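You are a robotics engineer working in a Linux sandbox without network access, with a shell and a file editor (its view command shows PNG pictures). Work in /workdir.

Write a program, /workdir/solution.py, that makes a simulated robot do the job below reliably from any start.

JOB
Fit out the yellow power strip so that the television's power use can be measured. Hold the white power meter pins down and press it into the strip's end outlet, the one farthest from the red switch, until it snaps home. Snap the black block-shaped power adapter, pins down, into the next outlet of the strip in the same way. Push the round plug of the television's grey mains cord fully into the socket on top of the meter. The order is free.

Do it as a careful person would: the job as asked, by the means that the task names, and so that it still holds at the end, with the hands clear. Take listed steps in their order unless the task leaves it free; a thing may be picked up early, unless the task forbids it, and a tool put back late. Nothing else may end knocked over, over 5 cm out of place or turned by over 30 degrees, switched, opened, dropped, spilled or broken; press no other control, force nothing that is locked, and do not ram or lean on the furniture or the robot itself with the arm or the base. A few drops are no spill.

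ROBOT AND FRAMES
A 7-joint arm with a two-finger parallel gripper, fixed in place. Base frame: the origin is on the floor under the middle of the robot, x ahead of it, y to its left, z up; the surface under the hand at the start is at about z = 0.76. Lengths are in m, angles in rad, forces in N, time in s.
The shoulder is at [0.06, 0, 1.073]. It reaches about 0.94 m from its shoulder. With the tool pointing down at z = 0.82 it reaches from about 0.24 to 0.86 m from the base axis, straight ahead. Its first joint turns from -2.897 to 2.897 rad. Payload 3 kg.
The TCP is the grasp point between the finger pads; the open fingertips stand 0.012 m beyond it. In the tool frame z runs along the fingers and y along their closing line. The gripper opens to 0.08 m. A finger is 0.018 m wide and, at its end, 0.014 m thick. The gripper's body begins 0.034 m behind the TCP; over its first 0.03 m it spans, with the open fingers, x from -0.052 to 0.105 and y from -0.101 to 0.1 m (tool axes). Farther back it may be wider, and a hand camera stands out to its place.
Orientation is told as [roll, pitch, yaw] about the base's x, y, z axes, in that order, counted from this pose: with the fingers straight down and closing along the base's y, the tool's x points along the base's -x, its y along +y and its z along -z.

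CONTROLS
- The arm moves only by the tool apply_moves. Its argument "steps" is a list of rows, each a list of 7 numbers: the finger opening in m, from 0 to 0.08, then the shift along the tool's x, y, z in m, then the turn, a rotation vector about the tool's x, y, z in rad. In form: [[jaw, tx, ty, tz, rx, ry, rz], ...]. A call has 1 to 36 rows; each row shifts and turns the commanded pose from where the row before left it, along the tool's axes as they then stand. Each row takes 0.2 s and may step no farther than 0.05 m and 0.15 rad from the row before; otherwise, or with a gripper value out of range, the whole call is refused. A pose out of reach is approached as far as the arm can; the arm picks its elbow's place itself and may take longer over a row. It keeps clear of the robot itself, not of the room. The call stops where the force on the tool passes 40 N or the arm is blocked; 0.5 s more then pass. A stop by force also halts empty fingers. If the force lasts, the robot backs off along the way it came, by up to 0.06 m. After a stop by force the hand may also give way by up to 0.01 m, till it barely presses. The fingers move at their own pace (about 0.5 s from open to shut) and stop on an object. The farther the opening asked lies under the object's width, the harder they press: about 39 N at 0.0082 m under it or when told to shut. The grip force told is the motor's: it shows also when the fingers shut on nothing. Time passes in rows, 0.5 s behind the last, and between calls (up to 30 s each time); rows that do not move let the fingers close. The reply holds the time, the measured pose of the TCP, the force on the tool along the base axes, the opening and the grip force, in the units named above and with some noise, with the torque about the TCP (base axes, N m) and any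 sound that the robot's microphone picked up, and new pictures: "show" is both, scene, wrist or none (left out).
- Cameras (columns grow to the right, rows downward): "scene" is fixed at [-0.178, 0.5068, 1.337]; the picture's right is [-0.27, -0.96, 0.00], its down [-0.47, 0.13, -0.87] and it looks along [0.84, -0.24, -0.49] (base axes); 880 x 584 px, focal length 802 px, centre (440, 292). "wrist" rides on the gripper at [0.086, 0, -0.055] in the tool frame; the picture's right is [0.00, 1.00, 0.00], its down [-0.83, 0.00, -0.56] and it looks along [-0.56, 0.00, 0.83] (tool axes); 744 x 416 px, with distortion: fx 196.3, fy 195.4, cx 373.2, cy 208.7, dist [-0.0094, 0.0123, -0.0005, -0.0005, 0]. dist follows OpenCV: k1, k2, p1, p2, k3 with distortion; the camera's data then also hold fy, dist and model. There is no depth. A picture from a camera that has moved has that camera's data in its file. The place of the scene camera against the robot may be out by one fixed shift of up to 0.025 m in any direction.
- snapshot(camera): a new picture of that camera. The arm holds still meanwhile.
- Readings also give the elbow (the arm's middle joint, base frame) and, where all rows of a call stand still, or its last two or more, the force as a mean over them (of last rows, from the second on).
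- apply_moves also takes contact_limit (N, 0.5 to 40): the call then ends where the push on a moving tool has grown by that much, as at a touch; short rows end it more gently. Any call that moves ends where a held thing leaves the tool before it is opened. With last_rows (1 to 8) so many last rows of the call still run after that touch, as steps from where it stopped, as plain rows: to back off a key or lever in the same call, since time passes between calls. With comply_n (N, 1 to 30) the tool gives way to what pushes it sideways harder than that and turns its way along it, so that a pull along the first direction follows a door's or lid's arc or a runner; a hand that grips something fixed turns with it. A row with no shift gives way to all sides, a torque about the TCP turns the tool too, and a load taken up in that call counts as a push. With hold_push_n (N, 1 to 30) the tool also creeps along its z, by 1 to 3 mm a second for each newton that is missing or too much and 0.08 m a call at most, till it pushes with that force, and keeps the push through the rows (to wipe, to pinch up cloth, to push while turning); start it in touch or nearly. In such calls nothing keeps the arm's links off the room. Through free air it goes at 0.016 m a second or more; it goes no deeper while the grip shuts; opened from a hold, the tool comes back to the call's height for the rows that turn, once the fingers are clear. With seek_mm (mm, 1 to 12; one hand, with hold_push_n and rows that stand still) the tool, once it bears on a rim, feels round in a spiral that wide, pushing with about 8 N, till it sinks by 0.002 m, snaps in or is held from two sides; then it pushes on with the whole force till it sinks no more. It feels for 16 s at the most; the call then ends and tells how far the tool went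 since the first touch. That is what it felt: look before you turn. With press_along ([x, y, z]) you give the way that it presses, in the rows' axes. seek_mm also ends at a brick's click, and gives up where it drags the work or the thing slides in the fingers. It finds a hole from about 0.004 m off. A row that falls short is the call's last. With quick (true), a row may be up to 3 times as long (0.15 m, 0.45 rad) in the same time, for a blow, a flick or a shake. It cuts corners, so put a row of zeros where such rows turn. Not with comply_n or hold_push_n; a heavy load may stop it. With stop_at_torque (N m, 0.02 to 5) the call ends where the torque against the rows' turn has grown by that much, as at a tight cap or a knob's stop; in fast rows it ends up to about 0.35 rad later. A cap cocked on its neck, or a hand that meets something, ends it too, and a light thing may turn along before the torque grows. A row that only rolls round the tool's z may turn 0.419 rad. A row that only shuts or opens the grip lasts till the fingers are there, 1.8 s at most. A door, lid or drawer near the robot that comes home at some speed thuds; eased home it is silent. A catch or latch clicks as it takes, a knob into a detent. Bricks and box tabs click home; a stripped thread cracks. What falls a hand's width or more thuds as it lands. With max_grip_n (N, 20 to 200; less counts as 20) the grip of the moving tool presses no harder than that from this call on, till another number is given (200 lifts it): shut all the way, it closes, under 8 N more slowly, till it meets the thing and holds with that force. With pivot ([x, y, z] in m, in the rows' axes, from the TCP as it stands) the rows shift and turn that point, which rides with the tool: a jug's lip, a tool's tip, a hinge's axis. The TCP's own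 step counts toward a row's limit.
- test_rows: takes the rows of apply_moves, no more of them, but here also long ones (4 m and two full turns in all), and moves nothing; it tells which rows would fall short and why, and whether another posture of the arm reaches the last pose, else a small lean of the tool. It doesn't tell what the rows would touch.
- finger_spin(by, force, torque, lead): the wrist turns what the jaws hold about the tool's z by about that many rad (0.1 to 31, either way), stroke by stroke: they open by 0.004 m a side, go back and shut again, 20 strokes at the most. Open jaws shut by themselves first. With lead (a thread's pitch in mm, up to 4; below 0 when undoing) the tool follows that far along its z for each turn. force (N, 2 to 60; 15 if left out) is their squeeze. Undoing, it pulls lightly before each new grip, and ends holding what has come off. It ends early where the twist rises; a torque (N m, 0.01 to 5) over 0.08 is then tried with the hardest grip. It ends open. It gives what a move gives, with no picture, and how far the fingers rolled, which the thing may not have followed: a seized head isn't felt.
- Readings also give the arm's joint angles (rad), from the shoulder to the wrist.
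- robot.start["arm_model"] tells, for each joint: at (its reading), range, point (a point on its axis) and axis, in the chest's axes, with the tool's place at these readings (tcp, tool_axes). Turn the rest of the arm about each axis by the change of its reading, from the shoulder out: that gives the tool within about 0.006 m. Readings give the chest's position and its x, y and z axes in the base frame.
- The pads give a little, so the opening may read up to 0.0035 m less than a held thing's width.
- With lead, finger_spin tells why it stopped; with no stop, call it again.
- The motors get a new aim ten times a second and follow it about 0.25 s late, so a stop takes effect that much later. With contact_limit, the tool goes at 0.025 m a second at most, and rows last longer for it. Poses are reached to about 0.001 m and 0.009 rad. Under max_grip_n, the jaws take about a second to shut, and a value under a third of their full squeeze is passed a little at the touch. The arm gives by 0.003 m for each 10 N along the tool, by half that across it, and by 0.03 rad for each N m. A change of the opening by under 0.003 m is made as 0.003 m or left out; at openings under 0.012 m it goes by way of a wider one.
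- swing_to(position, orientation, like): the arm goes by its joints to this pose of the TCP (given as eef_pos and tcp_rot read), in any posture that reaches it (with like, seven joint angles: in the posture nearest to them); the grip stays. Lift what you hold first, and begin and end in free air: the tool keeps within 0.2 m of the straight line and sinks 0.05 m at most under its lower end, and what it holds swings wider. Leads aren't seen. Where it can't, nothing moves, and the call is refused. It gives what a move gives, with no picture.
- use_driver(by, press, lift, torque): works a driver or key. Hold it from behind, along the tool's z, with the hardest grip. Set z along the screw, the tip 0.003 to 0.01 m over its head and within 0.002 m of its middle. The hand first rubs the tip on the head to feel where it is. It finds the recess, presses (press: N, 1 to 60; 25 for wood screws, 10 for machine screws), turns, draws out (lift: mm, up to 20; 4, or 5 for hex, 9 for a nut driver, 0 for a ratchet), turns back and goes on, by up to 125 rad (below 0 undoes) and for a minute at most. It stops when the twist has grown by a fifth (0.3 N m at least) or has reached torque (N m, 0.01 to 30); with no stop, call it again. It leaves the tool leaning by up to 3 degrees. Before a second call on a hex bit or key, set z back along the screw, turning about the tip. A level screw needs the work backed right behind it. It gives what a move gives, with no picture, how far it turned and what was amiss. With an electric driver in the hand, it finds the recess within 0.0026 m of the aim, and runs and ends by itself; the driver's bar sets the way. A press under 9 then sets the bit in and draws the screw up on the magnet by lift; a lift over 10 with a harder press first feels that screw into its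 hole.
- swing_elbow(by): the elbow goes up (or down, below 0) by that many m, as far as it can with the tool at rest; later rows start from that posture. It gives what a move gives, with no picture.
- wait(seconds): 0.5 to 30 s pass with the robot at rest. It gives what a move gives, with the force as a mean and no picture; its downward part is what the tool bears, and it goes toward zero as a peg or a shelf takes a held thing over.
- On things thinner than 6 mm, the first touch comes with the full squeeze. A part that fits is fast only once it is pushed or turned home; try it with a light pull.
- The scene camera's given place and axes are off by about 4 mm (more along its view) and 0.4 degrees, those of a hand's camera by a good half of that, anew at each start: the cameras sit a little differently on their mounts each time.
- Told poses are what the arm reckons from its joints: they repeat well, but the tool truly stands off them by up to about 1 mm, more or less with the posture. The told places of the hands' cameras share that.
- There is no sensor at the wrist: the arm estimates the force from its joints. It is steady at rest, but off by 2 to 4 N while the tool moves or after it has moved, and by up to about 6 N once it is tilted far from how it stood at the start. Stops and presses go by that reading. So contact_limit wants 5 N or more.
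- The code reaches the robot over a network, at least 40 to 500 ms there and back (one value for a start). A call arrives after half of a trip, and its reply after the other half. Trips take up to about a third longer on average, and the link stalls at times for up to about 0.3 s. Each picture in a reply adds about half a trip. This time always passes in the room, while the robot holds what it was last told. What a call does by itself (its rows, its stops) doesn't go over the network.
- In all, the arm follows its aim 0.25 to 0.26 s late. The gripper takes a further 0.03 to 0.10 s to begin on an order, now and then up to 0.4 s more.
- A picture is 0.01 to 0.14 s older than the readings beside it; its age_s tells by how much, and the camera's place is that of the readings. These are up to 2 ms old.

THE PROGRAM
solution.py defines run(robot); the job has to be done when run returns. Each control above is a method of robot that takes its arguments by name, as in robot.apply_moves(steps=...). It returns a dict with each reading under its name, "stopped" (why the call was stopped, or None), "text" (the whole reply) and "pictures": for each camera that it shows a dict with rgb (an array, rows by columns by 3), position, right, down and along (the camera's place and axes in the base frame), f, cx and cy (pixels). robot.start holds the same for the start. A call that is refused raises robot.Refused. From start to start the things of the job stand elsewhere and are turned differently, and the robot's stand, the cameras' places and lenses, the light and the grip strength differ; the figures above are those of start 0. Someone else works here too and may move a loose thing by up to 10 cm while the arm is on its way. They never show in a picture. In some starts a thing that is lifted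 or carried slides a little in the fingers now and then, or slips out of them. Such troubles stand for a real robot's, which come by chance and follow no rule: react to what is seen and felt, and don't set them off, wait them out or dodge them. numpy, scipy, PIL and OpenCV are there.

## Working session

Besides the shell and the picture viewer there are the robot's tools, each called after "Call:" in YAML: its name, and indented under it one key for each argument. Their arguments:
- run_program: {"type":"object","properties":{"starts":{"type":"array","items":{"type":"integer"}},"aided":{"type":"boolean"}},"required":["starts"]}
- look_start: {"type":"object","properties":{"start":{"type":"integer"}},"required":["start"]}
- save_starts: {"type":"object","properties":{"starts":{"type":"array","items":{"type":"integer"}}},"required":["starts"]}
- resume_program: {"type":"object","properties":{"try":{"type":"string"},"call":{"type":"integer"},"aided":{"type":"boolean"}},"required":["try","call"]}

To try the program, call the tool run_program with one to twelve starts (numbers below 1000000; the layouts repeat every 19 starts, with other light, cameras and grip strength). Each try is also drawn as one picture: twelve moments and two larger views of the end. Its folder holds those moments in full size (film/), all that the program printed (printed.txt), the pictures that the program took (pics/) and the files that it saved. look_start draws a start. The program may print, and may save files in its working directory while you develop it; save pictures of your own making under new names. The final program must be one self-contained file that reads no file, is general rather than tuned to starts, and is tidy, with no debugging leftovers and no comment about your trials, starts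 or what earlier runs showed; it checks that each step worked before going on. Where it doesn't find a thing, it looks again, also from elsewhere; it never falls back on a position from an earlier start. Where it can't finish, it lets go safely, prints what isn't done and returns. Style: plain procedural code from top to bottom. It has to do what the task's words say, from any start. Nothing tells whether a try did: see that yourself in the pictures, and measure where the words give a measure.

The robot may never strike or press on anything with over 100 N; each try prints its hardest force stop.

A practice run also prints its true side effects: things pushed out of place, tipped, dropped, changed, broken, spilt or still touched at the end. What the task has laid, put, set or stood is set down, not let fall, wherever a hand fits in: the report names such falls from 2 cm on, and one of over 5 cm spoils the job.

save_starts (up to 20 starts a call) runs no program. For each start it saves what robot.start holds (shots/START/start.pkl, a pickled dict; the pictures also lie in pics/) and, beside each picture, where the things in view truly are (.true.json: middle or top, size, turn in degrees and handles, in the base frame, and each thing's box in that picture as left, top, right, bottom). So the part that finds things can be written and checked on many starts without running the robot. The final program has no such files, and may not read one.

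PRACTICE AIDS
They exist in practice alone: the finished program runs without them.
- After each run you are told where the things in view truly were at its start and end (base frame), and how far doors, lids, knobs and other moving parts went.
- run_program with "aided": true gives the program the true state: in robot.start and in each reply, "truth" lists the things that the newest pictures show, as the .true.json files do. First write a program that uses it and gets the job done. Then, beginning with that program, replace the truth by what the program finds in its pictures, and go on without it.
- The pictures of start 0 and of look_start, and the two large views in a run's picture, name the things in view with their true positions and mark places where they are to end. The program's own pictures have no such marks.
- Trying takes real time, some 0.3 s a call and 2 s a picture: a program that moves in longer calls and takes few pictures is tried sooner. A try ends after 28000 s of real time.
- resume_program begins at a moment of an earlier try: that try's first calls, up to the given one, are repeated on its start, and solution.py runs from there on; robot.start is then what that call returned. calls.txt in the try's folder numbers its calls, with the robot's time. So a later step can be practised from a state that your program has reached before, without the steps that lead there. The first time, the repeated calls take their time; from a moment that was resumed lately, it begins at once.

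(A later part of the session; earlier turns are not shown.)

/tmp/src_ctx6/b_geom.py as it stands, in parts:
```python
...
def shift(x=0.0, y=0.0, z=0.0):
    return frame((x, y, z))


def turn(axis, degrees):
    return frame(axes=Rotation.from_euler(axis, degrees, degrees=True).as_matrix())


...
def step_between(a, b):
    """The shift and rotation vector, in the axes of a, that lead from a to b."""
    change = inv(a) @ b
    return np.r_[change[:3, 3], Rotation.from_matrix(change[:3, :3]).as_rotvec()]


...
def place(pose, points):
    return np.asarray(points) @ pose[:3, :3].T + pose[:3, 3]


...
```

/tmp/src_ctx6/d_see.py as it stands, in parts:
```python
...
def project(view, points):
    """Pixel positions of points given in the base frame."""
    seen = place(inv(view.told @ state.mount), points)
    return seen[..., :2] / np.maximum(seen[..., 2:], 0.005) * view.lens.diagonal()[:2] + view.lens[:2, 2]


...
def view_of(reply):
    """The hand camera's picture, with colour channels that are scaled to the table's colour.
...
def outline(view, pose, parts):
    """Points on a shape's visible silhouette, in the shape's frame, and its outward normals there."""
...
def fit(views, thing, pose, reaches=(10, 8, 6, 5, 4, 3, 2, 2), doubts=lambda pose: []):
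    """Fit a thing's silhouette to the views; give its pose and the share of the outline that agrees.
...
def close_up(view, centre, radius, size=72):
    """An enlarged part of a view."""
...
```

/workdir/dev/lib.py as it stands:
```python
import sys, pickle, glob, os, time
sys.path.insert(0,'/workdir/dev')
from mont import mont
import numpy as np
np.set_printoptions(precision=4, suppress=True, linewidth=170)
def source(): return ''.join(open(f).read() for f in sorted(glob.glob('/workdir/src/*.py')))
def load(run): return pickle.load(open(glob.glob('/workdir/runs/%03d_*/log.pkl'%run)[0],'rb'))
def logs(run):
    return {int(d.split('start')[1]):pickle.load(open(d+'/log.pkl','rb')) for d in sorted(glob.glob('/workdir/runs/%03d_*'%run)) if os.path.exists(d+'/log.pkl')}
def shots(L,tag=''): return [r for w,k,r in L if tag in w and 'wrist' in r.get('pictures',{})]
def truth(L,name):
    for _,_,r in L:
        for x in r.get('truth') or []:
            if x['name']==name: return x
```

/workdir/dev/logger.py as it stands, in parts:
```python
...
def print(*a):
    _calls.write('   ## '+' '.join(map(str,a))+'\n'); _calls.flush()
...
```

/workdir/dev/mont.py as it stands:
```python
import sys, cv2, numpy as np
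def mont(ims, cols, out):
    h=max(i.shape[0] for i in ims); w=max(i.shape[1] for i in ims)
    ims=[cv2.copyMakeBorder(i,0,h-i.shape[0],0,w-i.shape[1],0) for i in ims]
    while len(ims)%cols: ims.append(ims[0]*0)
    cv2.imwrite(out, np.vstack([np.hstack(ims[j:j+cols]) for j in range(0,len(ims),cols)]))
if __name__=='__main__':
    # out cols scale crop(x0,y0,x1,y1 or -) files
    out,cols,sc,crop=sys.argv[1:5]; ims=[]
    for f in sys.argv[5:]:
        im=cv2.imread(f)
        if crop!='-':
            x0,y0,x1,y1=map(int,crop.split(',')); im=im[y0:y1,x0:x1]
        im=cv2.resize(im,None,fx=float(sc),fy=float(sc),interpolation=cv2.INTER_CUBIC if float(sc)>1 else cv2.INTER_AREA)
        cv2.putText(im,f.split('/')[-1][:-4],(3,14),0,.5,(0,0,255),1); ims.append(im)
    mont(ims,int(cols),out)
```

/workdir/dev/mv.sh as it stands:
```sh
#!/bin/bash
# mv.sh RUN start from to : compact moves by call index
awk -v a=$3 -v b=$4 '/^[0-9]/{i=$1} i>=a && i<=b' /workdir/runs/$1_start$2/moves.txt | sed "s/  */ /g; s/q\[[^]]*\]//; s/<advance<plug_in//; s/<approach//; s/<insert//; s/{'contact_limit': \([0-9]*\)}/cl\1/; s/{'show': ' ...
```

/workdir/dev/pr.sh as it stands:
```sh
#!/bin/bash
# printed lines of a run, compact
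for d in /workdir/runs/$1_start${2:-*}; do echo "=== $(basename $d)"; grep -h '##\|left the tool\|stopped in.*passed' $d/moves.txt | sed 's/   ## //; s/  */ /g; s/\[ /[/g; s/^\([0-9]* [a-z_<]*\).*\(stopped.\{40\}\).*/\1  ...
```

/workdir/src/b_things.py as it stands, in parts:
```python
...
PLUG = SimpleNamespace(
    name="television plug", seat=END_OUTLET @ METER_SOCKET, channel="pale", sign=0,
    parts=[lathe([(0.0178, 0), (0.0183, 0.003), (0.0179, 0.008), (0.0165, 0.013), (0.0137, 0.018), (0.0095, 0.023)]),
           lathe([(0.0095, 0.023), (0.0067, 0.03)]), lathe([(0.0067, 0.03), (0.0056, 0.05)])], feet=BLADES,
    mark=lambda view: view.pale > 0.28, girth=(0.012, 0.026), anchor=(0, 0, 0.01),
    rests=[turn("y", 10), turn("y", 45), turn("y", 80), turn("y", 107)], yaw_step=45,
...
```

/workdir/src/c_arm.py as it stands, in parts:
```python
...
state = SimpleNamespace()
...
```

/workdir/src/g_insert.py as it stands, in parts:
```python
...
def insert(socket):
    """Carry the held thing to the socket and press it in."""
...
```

```bash
cd /workdir; cat > dev/q.sh <<'E'
#!/bin/bash
# the notable printed lines of a run
/workdir/dev/pr.sh $1 "${2:-*}" 'signs\|side view\|depth\|transport \[\|unmoved\|afresh: dropped\|^held\|is plugged\|seated .* 0.[789]\|seated .* 1.0\|still .* [01].[0-9]* -\?[012]\.\|press 32 snap\|touch \|socket . .-\?0\.[0-9]* -\?0\.\|it sank and\|take adapter yaw 45\|take power meter yaw 12[789]\|^rise\|inspect adapter 0.[789].* 0 \|inspect power meter [01].[09]' | awk '/truth plug/{ if (p ~ /^twist|^stand/) printf "%s\n", $0; p=""; next} {print; p=$0}' | cut -c1-130
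E
cat > dev/q.sh <<'E'
#!/bin/bash
python3 - "$@" <<'P'
import sys,glob,re
for f in sorted(glob.glob('/workdir/runs/%s_start%s/moves.txt'%(sys.argv[1],sys.argv[2] if len(sys.argv)>2 else '*'))):
    print('===',f.split('/')[-2]); n=0; d=''; T=open(f).read().split('\n'); first=True
    for i,l in enumerate(T):
        if l[:1].isdigit():
            n=l.split()[0]
            if 'left the tool' in l or re.search('stopped in.*passed',l): print(n,l.split()[1][:30],l[l.index('stopped'):][:60])
            continue
        l=re.sub(' +',' ',l.replace('##','')).strip().replace('[ ','[')
        if l.startswith('truth plug'): d=' '.join(l.split()[2:6]); continue
        if l.startswith('STRIP') and first: first=False; continue
        if l.startswith('twist'): l+=' '+' '.join(T[i+1].split()[3:5])
        if l.startswith('seek'):
            if 'it sank' in l: continue
            l='seek failed '+d
        if l.startswith('held'):
            v=[float(x) for x in re.findall(r'-?\d+\.\d*',l)]
            if v[0]>.45 and max(map(abs,v[1:4]))<5 and max(map(abs,v[4:7]))<10: continue
        if not l or re.match(r'signs|depth|transport|unmoved|The .* is plugged|seated .* (0.[789]|1.0)|still .* (0.[5-9]\d*|1.0) -?[012]\.|press 32 snap|touch|socket . .-?[01]\.\d* -?[01]\.|take adapter yaw 45|take power meter yaw 12[789]|rise|inspect adapter 0.[789].* 0 -?0.00?\d?$|inspect power meter (1.0|0.9).* 1[3-6]\d? ',l): continue
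        print(n,l[:120])
P
E
dev/q.sh 036
```

```text
=== 036_start116
35 inspect adapter 0.81 [0.45 0.507 0.799] 1 -0.001
197 inspect television plug 0.91 [0.63 0.298 0.786] 0 0.0
245 twist 7 0.72 3.52 0.89 yaw -47 dyaw 4
245 take television plug yaw -77.0 lean 0 theta 0 crowd 0
253 DROP at 0.103 0.015
257 Starting afresh: the television plug is not between the fingers.
291 inspect television plug 0.87 [0.654 0.4 0.787] 0 0.0
327 twist 5 0.75 1.85 0.42 yaw -84 dyaw -0
327 take television plug yaw -74.0 lean 0 theta 0 crowd 0
=== 036_start117
43 inspect adapter 0.85 [0.378 0.505 0.799] 1 -0.0
201 inspect television plug 0.77 [0.774 0.249 0.786] 1 0.0
231 twist 4 0.67 2.28 0.8 yaw 107 dyaw -1
231 take television plug yaw 117.0 lean 0 theta 0 crowd 0
247 DROP at 0.034 0.09
251 Starting afresh: the television plug is not between the fingers.
279 inspect television plug 0.77 [0.626 0.333 0.788] 8 0.001
290 inspect television plug 0.91 [0.626 0.333 0.787] 9 -0.0
338 twist 7 0.68 3.03 0.52 yaw 45 dyaw 3
338 take television plug yaw 55.0 lean 8 theta 0 crowd 0
=== 036_start120
35 inspect adapter 0.84 [0.344 0.47 0.799] 1 -0.001
201 inspect television plug 0.91 [0.545 0.324 0.781] 68 -0.0
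219 twist 2 0.7 10.93 2.55 yaw 62 dyaw -0
219 take television plug yaw 113.0 lean 43 theta 30 crowd 0
228 held 0.65 [0.1 0.1 -5.7 -0.9 -1.7 0.4]
239 DROP at 0.042 0.088
243 Starting afresh: the television plug is not between the fingers.
271 inspect television plug 0.89 [0.583 0.359 0.789] 23 0.001
282 inspect television plug 0.93 [0.583 0.359 0.788] 24 0.001
324 twist 6 0.61 5.77 1.75 yaw 91 dyaw 0
324 take television plug yaw 103.0 lean 14 theta 10 crowd 0
=== 036_start122
146 seek failed 
183 STRIP (array([0.599, 0.492]), np.float64(-34.1))
197 inspect television plug 0.9 [0.745 0.27 0.786] 0 0.001
233 twist 5 0.71 2.77 0.55 yaw 76 dyaw -2
233 take television plug yaw 46.0 lean 1 theta 0 crowd 0
245 DROP at 0.05 0.088
249 Starting afresh: the television plug is not between the fingers.
277 inspect television plug 0.91 [0.654 0.412 0.787] 5 0.001
288 inspect television plug 0.86 [0.654 0.412 0.786] 5 -0.0
324 twist 5 0.68 2.37 0.78 yaw 23 dyaw 2
324 take television plug yaw 163.0 lean 5 theta 0 crowd 1
=== 036_start123
146 seek failed 
147 lower<press_home<insert<advanc stopped in row 10: the force on the tool passed its limit at
183 STRIP (array([0.632, 0.456]), np.float64(-34.4))
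197 inspect television plug 0.89 [0.664 0.383 0.786] 1 -0.0
239 twist 6 0.73 3.03 0.78 yaw -102 dyaw 3
239 take television plug yaw 48.0 lean 1 theta 0 crowd 0
253 DROP at 0.029 0.088
257 Starting afresh: the television plug is not between the fingers.
285 inspect television plug 0.91 [0.615 0.396 0.78 ] 65 -0.001
296 inspect television plug 0.9 [0.615 0.396 0.781] 65 -0.0
320 twist 3 0.74 5.77 0.89 yaw -58 dyaw 2
320 take television plug yaw -98.0 lean 48 theta 20 crowd 0
348 socket 0 [0.8 3.9 0. 0. 0. 1.2]
=== 036_start124
121 take power meter yaw 130.0 lean 15 theta 0 crowd 3
194 inspect television plug 0.92 [0.474 0.343 0.786] 0 -0.0
242 twist 7 0.71 2.72 0.82 yaw -151 dyaw -1
242 take television plug yaw 9.0 lean 0 theta 0 crowd 0
250 DROP at 0.099 0.013
254 Starting afresh: the television plug is not between the fingers.
288 inspect television plug 0.91 [0.475 0.379 0.781] 56 0.0
306 twist 2 0.75 12.46 3.71 yaw -126 dyaw 6
306 take television plug yaw -158.0 lean 56 theta 0 crowd 2
323 held 0.36 [0. -0.1 0.1 1.8 -18.5 -0.7]
325 held 0.67 [0. 0. 0.9 -1.5 16.2 0.4]
333 held 0.42 [-0. -0.1 0. -0.1 -0.2 0.4]
373 seated television plug 0.43
405 inspect television plug 0.55 [0.717 0.485 0.793] 24 0.007
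417 inspect television plug 0.51 [0.723 0.486 0.791] 111 0.011
431 inspect television plug 0.42 [0.775 0.254 0.862] 93 0.084
443 inspect television plug 0.57 [0.842 0.168 0.83 ] 39 0.043
455 inspect television plug 0.34 [0.842 0.163 0.765] 93 -0.013
469 inspect television plug 0.53 [0.691 0.133 0.768] 37 -0.017
483 inspect television plug 0.46 [0.881 0.138 0.835] 100 0.058
495 inspect television plug 0.46 [0.907 0.145 0.781] 9 -0.006
507 inspect television plug 0.4 [0.904 0.142 0.785] 9 -0.002
521 inspect television plug 0.78 [0.817 0.267 0.874] 26 0.087
533 inspect television plug 0.46 [0.941 0.138 0.777] 22 -0.009
545 inspect television plug 0.44 [0.907 0.145 0.783] 27 -0.002
559 inspect television plug 0.53 [0.128 0.81 0.865] 29 0.079
571 inspect television plug 0.46 [-0.026 0.69 0.797] 109 0.018
583 inspect television plug 0.4 [0.507 0.553 0.862] 42 0.077
583 Starting afresh: the television plug was not found.
616 inspect television plug 0.53 [0.718 0.485 0.796] 44 0.011
628 inspect television plug 0.42 [0.719 0.485 0.789] 19 0.002
642 inspect television plug 0.43 [0.821 0.284 0.856] 90 0.078
654 inspect television plug 0.55 [0.862 0.16 0.818] 67 0.038
666 inspect television plug 0.42 [0.907 0.146 0.782] 10 -0.005
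680 inspect television plug 0.59 [0.882 0.16 0.796] 41 0.013
692 inspect television plug 0.44 [0.821 0.289 0.861] 92 0.083
706 inspect television plug 0.57 [0.843 0.17 0.827] 38 0.04
718 inspect television plug 0.41 [0.813 0.318 0.864] 46 0.08
730 inspect television plug 0.45 [0.899 0.315 0.856] 37 0.068
744 inspect television plug 0.41 [0.823 0.281 0.857] 88 0.079
756 inspect television plug 0.58 [0.856 0.156 0.826] 41 0.041
768 inspect television plug 0.47 [0.911 0.153 0.78 ] 26 -0.008
782 inspect television plug 0.5 [0.136 0.829 0.857] 26 0.07
794 inspect television plug 0.42 [-0.021 0.691 0.809] 139 0.015
800 Traceback (most recent call last):
800 File "solution.py", line 1539, in run
800 try: _run(L)
800 ~~~~^^^
800 File "solution.py", line 1475, in run
800 plug_in(thing)
800 ~~~~~~~^^^^^^^
800 File "solution.py", line 1461, in plug_in
800 advance(thing)
800 ~~~~~~~^^^^^^^
800 File "solution.py", line 1422, in advance
800 pose = find(thing)
800 File "solution.py", line 728, in find
800 pose = inspect(thing, guess)
800 File "solution.py", line 697, in inspect
800 views = look_round(spot)
800 File "solution.py", line 583, in look_round
800 return [look(viewpoint(spot, yaw, height=0.125)) for yaw in (160, 40, -80)]
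800 ~~~~^^^^^^^^^^^^^^^^^^^^^^^^^^^^^^^^^^^^
800 File "solution.py", line 367, in look
800 travel(tool)
800 ~~~~~~^^^^^^
800 File "solution.py", line 302, in travel
800 if gap(hand(), goal)[0] > 0.004 and not move(goal):
800 ~~~~^^^^^^
800 File "solution.py", line 266, in move
800 if not send([step_between(a, b) for a, b in zip(way, way[1:])], **options):
800 ~~~~^^^^^^^^^^^^^^^^^^^^^^^^^^^^^^^^^^^^^^^^^^^^^^^^^^^^^^^^^^^^^^^
800 File "solution.py", line 246, in send
800 state.reply = state.robot.apply_moves(steps=rows, **options)
800 ~~~~~~~~~~~~~~~~~~~~~~~^^^^^^^^^^^^^^^^^^^^^^^
800 File "solution.py", line 1503, in call
800 if len(s.log)>globals().get('_CAP',620): raise SystemError('dev cap')
800 ^^^^^^^^^^^^^^^^^^^^^^^^^^^^
800 SystemError: dev cap
```

```bash
cd /workdir; W=175 dev/mv.sh 036 123 138 160 | grep -v '^[0-9]* bear'; W=175 dev/mv.sh 036 122 144 152 | grep -v '^[0-9]* bear';  dev/pr.sh 036 124 | grep -A12 'seek' | tail -14; python3 - <<'E'
import sys; sys.argv=['x']; sys.path.insert(0,'dev')
from lib import *
exec(source())
L=pickle.load(open('runs/036_start124/log.pkl','rb')); state.mount=[k['mount'] for w,k,r in L if 'mount' in k][0]; state.table=.76
V=[view_of(r) for w,k,r in L[:375] if 'check_seated' in w and r.get('pictures')][-3:]
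g=shift(0.5675,0.4635,0.839)@turn('z',-33); ims=[]
pose,share=fit(V,PLUG,g); print(share,step_between(g,pose))
for v in V:
    print(fit([v],PLUG,g,(3,2))[1])
    c=close_up(v,place(g,(0,0,.01)),0.06,400); im=np.uint8(np.clip(c.rgb,0,255))[...,::-1].copy()
    pts,_=outline(v,pose,PLUG.parts)
    for p in project(c,place(pose,pts)): cv2.circle(im,tuple(np.int32(p)),1,(0,0,255))
    ims.append(im)
mont(ims,3,'v/a.png')
E
```

```text
138 look<transport  n1 p[0.6332, 0.4653, 0.8512] r[ 0. 1.4 147.1] F[0.2, -0.6, -1.6] op0.0598  
 ## held 0.94 [-0. -0. 0.1 0. 0. 0. ]
139 move<carry<transport cl12 n1 p[0.6332, 0.4649, 0.8413] r[ 0. 1.5 147.6] F[1.1, -0.3, -1.3] op0.0598  
 ## unmoved 1.0 [-1. 0. -0. -1. 5. 8.]
 ## socket 2 [-0.2 -0.1 0. 0. 0. -0.4]
140 look  n1 p[0.6332, 0.465, 0.8415] r[ 0. 1.5 147.6] F[1.2, -0.4, -1.2] op0.0598  
 ## held 0.92 [-0.1 0.1 0.1 0. 0.1 0. ]
141 move<carry cl12 n1 p[0.6333, 0.4651, 0.8389] r[ -0.5 1.7 146.6] F[0.4, -0.9, -1.0] op0.0598  
142 move<carry<feel_in<advance cl12 n1 p[0.6336, 0.465, 0.8335] r[ -0.1 1.2 146.6] F[0.2, 0.0, -2.0] op0.0598  
143 move<carry<feel_in<advance cl12 n1 p[0.6327, 0.4662, 0.8329] r[ 0. 1.8 147.1] F[0.2, -0.1, -1.7] op0.0598  
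144 move<carry<feel_in<advance cl12 n1 p[0.6327, 0.4646, 0.8333] r[ -0.1 1.3 146.6] F[-0.2, 0.5, -2.4] op0.0598  
145 lower<feel_in cl6 n6 p[0.6331, 0.4647, 0.8303] r[ -0.1 1.3 146.6] F[0.6, 0.0, 2.0] op0.0598  stopped in row 5: the force on the tool changed by as much as was asked; the c
 ## touch 17.1
146 feel_in {'hold_push_n': 12, 'seek_mm': 4} n3 p[0.6274, 0.4571, 0.8157] r[ -0.5 1.5 145.9] F[3.2, -3.7, 8.9] op0.0598  
 ## seek [-0.3 -9.7 2.5 0.3 0. -0.9] 
147 lower<press_home cl32 n10 p[0.6288, 0.4582, 0.8146] r[ -0.3 1.3 146.1] F[-2.7, -0.7, 4.8] op0.0598  stopped in row 10: the force on the tool passed its limit at 40 N (the 
148 press_home  n2 p[0.6288, 0.4582, 0.8146] r[ -0.3 1.3 146.1] F[-2.1, -0.7, 4.1] op0.0598  
 ## press 32 snap 1.4 [-2.1, -0.7, 4.1]
150 set_jaw<let_go  n4 p[0.6288, 0.4582, 0.8146] r[ -0.3 1.3 146.1] F[0.1, 1.0, 1.0] op0.0797  
151 move<let_go  n4 p[0.6287, 0.4576, 0.8838] r[ -0.3 1.3 146.1] F[0.2, -0.7, 0.5] op0.0797  
152 move<travel<look<look_round<check_seated  n2 p[0.6282, 0.4573, 0.96] r[ -0.3 1.3 146.1] F[1.7, 1.4, -1.0] op0.0797  
153 travel<look<look_round<check_seated  n0 p[0.6078, 0.4819, 0.9598] r[ 0.1 0.1 -161.6] F[0.4, 0.4, -0.5] op0.0797  
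154 move<travel<look<look_round<check_seated  n1 p[0.6084, 0.4818, 0.9444] r[ 0.1 0.2 -161.6] F[1.7, -0.3, -0.4] op0.0797  
155 look<look_round<check_seated<advance  n1 p[0.6083, 0.4816, 0.9439] r[ 0.1 0.1 -161.6] F[1.6, 0.1, -0.9] op0.0797  
156 move<travel<look<look_round<check_seated  n1 p[0.6079, 0.4812, 0.9603] r[ 0.1 0.1 -161.6] F[0.1, -0.1, -0.9] op0.0797  
157 travel<look<look_round<check_seated  n0 p[0.6083, 0.4817, 0.9602] r[-0.2 -0.2 78.4] F[0.3, -0.6, -0.2] op0.0797  
158 move<travel<look<look_round<check_seated  n1 p[0.6079, 0.4814, 0.9428] r[ 0.2 0.3 78.4] F[0.7, 1.7, 0.7] op0.0797  
159 look<look_round<check_seated<advance  n1 p[0.6079, 0.4815, 0.9428] r[ 0.2 0.2 78.4] F[0.8, 1.6, 0.5] op0.0797  
160 move<travel<look<look_round<check_seated  n1 p[0.6077, 0.4812, 0.9605] r[ 0.2 0.3 78.4] F[2.1, 1.1, -0.4] op0.0797  
144 move<carry<feel_in<advance cl12 n1 p[0.5973, 0.5003, 0.8338] r[ 0.5 2.2 146.7] F[0.1, -0.6, -2.2] op0.0598  
145 lower<feel_in cl6 n6 p[0.5981, 0.5008, 0.8298] r[ 0.5 2.2 146.7] F[0.3, -0.5, -2.2] op0.0598  stopped in row 5: the force on the tool changed by as much as was asked; the 
 ## touch 15.9
146 feel_in {'hold_push_n': 12, 'seek_mm': 4} n3 p[0.5978, 0.4937, 0.8159] r[ 0.6 1.3 146.1] F[-0.2, -2.9, 4.2] op0.0598  
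 ## seek [ 3.6 -5.7 2. -0.1 0.9 -0.7] 
147 lower<press_home cl32 n9 p[0.5974, 0.4941, 0.8146] r[ 0.4 1.2 146.1] F[-3.8, -6.4, 1.3] op0.0598  stopped in row 9: the force on the tool changed by as much as was asked; 
148 press_home  n2 p[0.5974, 0.4942, 0.8146] r[ 0.4 1.2 146.1] F[-3.6, -6.2, 1.2] op0.0598  
 ## press 32 snap 0.7 [-3.6, -6.2, 1.2]
150 set_jaw<let_go  n4 p[0.5975, 0.4943, 0.8146] r[ 0.3 1.2 146.1] F[-0.3, -1.5, -1.5] op0.08  
151 move<let_go  n4 p[0.5985, 0.4948, 0.8837] r[ 0.4 1.2 146.1] F[0.6, -0.7, -0.1] op0.08  
152 move<travel<look<look_round<check_seated  n2 p[0.5981, 0.4951, 0.9602] r[ 0.3 1.2 146.1] F[2.2, -1.0, -0.9] op0.08  
--
seek [0.8 1. 6.6 -0.8 0.5 2.6] it sank and bears again, or is held from t
press 32 snap 1.3 [0.0, 0.1, 2.4]
rise [-2.1, -3.1, 2.0]
rise [-3.3, -2.7, 1.8]
rise [-0.7, -2.3, 0.8]
rise [-2.4, -2.5, -1.5]
rise [-0.9, -3.6, -0.1]
still adapter 0.79 -1.2
still power meter 0.89 1.1
seated television plug 0.43
inspect television plug 0.55 [0.717 0.485 0.793] 24 0.007
inspect television plug 0.51 [0.723 0.486 0.791] 111 0.011
inspect television plug 0.42 [0.775 0.254 0.862] 93 0.084
0.4307692307692308 [ 0.0003  0.0006  0.0003  0.0023 -0.0021 -0.0273]
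0.26865671641791045
0.5074626865671642
0.5076923076923077
```

View /workdir/v/a.png

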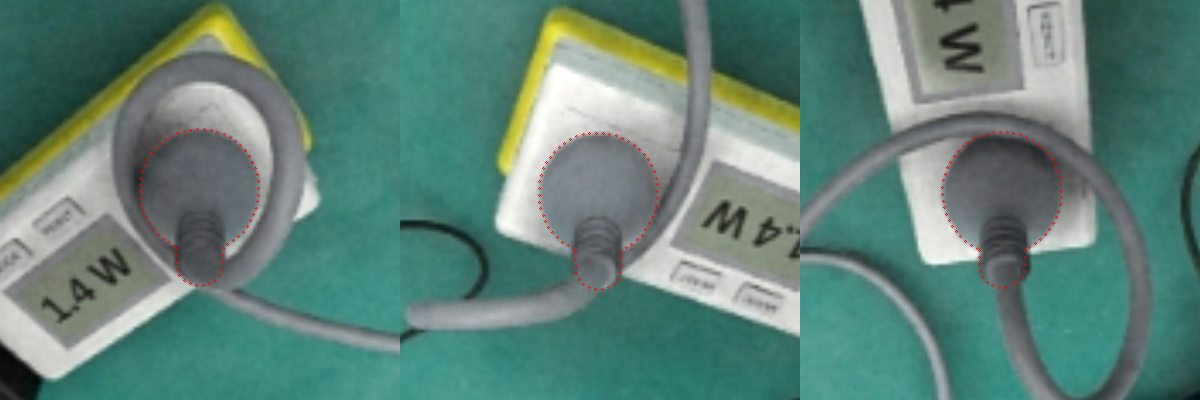

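```bash
cd /workdir; wc -l src/*.py; cat src/a_head.py src/b_geom.py src/b_things.py
```

```text
   18 src/a_head.py
   76 src/b_geom.py
   60 src/b_things.py
  159 src/c_arm.py
  214 src/d_see.py
  209 src/e_find.py
  431 src/f_grasp.py
  107 src/f_plug.py
   92 src/g_insert.py
  111 src/h_main.py
 1477 total
"""Plug the adapter and the power meter into the strip, and the television into the meter.

Poses are 4x4 matrices, lengths are in metres and angles in degrees unless a name says otherwise.
The frame of each of the three things lies in its face, amid its pins, with the pins along -z;
a socket's frame lies in its plate. A thing is home when its frame meets its socket's.
"""
from collections import deque
from contextlib import suppress
from itertools import islice, product
from types import SimpleNamespace

import cv2
import numpy as np
from numpy.linalg import inv, norm
from scipy.ndimage import gaussian_filter1d, maximum_filter1d, rank_filter
from scipy.optimize import least_squares
from scipy.spatial.transform import Rotation

# ---------------------------------------------------------------- geometry

def frame(position=(0, 0, 0), axes=np.eye(3)):
    pose = np.eye(4)
    pose[:3, :3], pose[:3, 3] = axes, position
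    return pose


def shift(x=0.0, y=0.0, z=0.0):
    return frame((x, y, z))


def turn(axis, degrees):
    return frame(axes=Rotation.from_euler(axis, degrees, degrees=True).as_matrix())


def nudge(step):
    """The pose of a shift followed by a rotation vector."""
    return frame(step[:3], cv2.Rodrigues(np.asarray(step[3:], float))[0])


def step_between(a, b):
    """The shift and rotation vector, in the axes of a, that lead from a to b."""
    change = inv(a) @ b
    return np.r_[change[:3, 3], Rotation.from_matrix(change[:3, :3]).as_rotvec()]


def gap(a, b):
    """The distance and the angle between two poses."""
    step = step_between(a, b)
    return norm(step[:3]), np.degrees(norm(step[3:]))


def place(pose, points):
    return np.asarray(points) @ pose[:3, :3].T + pose[:3, 3]


def heading(vector):
    return np.degrees(np.arctan2(vector[1], vector[0]))


def level(vector):
    """The level unit vector with the same heading."""
    return turn("z", heading(vector))[:3, 0]


def tilt_of(pose):
    """The angle between a pose's z axis and the vertical."""
    return np.degrees(np.arccos(np.clip(pose[2, 2], -1, 1)))


def wrap(degrees):
    return (degrees + 180) % 360 - 180


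def block(low, high, radius=0.0):
    """Points whose hull is a box with rounded edges."""
    low, high = np.array(low) + radius, np.array(high) - radius
    octant = np.array([(i, j, 3 - i - j) for i in range(4) for j in range(4 - i)], float)
    octant *= radius / norm(octant, axis=1, keepdims=True)
    signs = [np.array([x, y, z]) for x in (-1, 1) for y in (-1, 1) for z in (-1, 1)]
    return np.unique(np.vstack([np.where(s > 0, high, low) + s * octant for s in signs]), axis=0)


def lattice(low, high, grain=0.01):
    """Points that fill a box."""
    ticks = [np.linspace(a, b, int((b - a) / grain) + 2) for a, b in zip(low, high)]
    return np.stack(np.meshgrid(*ticks), -1).reshape(-1, 3)


def lathe(profile):
    """Points of a body turned about z, from (radius, height) pairs."""
    angles = np.radians(np.arange(0, 360, 12))
    return np.array([(r * np.cos(a), r * np.sin(a), z) for r, z in profile for a in angles])


# ---------------------------------------------------------------- shapes

PINS = np.array([(-0.007, 0.0054, 0), (0.007, 0.0054, 0), (0, -0.0086, 0)])
PIN_LENGTH = 0.016
BLADES = [block(pin - (0.0009, 0.003, 0.0155), pin + (0.0009, 0.003, 0)) for pin in PINS]
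PLATE_HEIGHT = 0.035
CEILING = 0.13  # no loose thing on the table is taller
GRAIN = 0.005  # of the height map
END_OUTLET, NEXT_OUTLET, LAST_OUTLET = np.eye(4), shift(x=-0.1282), shift(x=-0.2514)
METER_SOCKET = shift(0.0018, -0.0003, 0.044)
SOCKETS = [END_OUTLET, NEXT_OUTLET, LAST_OUTLET, END_OUTLET @ METER_SOCKET]
NECK, NECK_WIDTH = (0, 0, 0.042), 0.0108
METER_KEYS = np.array([(-0.077, 0.011, 0.04), (-0.031, 0.027, 0.049)])
CORD_STUB = block((-0.0205, 0.032, 0.037), (-0.0165, 0.041, 0.041))

# seat: where it belongs, in the strip's frame; parts: convex pieces of the shape;
# channel and sign: the colour step at its edge (0: either way);
# mark, girth, anchor: the patch by which it is spotted, the patch's radius and where that lies;
# rests: the attitudes in which it may lie, each tried at every yaw_step;
# stages: how it may be set down after a tumble, as (steps left to stand on its pins, axis, angles).
STRIP = SimpleNamespace(
    name="power strip", channel="yellow", sign=1,
    parts=[block((-0.325, -0.031, -0.035), (0.035, 0.031, -0.001), 0.006)], feet=[],
    mark=lambda view: view.red > 0.15, girth=(0.006, 0.02), anchor=(-0.301, 0, 0),
    rests=[np.eye(4)], yaw_step=10)
ADAPTER = SimpleNamespace(
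    name="adapter", seat=NEXT_OUTLET, channel="bright", sign=-1,
    parts=[block((-0.0233, -0.0341, 0.0007), (0.0233, 0.0289, 0.0453), 0.0035)], feet=BLADES,
    mark=lambda view: (view.bright < 0.45) | (view.bright < 0.75) & (view.pale > 0.35 * view.bright),
    girth=(0.014, 0.042), anchor=(0, -0.002, 0.023),
    rests=[np.eye(4), turn("x", 90), turn("y", 90), turn("x", 35), turn("y", 35)], yaw_step=36,
    stages=[(0, "x", [0]), (0.5, "x", [37, -37]), (0.6, "y", [45, -45]), (1, "x", [90]), (1, "y", [90, -90])])
METER = SimpleNamespace(
    name="power meter", seat=END_OUTLET, channel="pale", sign=1,
    parts=[block((-0.0968, -0.03, 0.004), (0.0287, 0.03, 0.0428), 0.0042)], feet=BLADES,
    mark=lambda view: view.pale > 0.6, girth=(0.014, 0.045), anchor=(-0.034, 0, 0.023),
    rests=[turn("y", -14), turn("x", 90), turn("x", 180), turn("x", 35), turn("y", 90)], yaw_step=36,
    stages=[(0, "y", [-14]), (0.1, "y", [10]), (0.6, "x", [50, -50]), (1, "y", [90, -90]), (2, "x", [90, -90])])
PLUG = SimpleNamespace(
    name="television plug", seat=END_OUTLET @ METER_SOCKET, channel="pale", sign=0,
    parts=[lathe([(0.0178, 0), (0.0183, 0.003), (0.0179, 0.008), (0.0165, 0.013), (0.0137, 0.018), (0.0095, 0.023)]),
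           lathe([(0.0095, 0.023), (0.0067, 0.03)]), lathe([(0.0067, 0.03), (0.0056, 0.05)])], feet=BLADES,
    mark=lambda view: view.pale > 0.28, girth=(0.012, 0.026), anchor=(0, 0, 0.01),
    rests=[turn("y", 10), turn("y", 45), turn("y", 80), turn("y", 107)], yaw_step=45,
    stages=[(0, "y", [0]), (0.3, "y", [20]), (0.7, "y", [45]), (1.2, "y", [70]), (2, "y", [105])])
THINGS = (ADAPTER, METER, PLUG)

# The hand, in the tool's frame; the finger is drawn with its pad at y = 0.
FINGER = [block((-0.009, 0, -0.01), (0.009, 0.014, 0.012)),
          np.vstack([block((-0.009, 0.008, 0), (0.009, 0.015, 0.001)),
                     block((-0.012, 0.008, -0.036), (0.012, 0.03, -0.035))])]
BODY = np.vstack([lattice((-0.02, -0.1, -0.05), (0.02, 0.1, -0.034), 0.012),
                  lattice((-0.032, -0.1, -0.09), (0.032, 0.1, -0.05), 0.015),
                  lattice((-0.052, -0.03, -0.09), (-0.03, 0.03, -0.038)),
                  place(shift(0.086, 0, -0.055) @ turn("y", -34), lattice((-0.02, -0.02, -0.038), (0.02, 0.02, 0.002)))])
WRIST = lathe([(0.06, -0.13), (0.06, -0.17), (0.07, -0.21), (0.07, -0.25), (0.07, -0.29)])
PALM_EDGE = (0.02, 0, -0.036)
LINE_OF_SIGHT = lattice((0.025, -0.008, -0.03), (0.06, 0.008, 0.005))
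```

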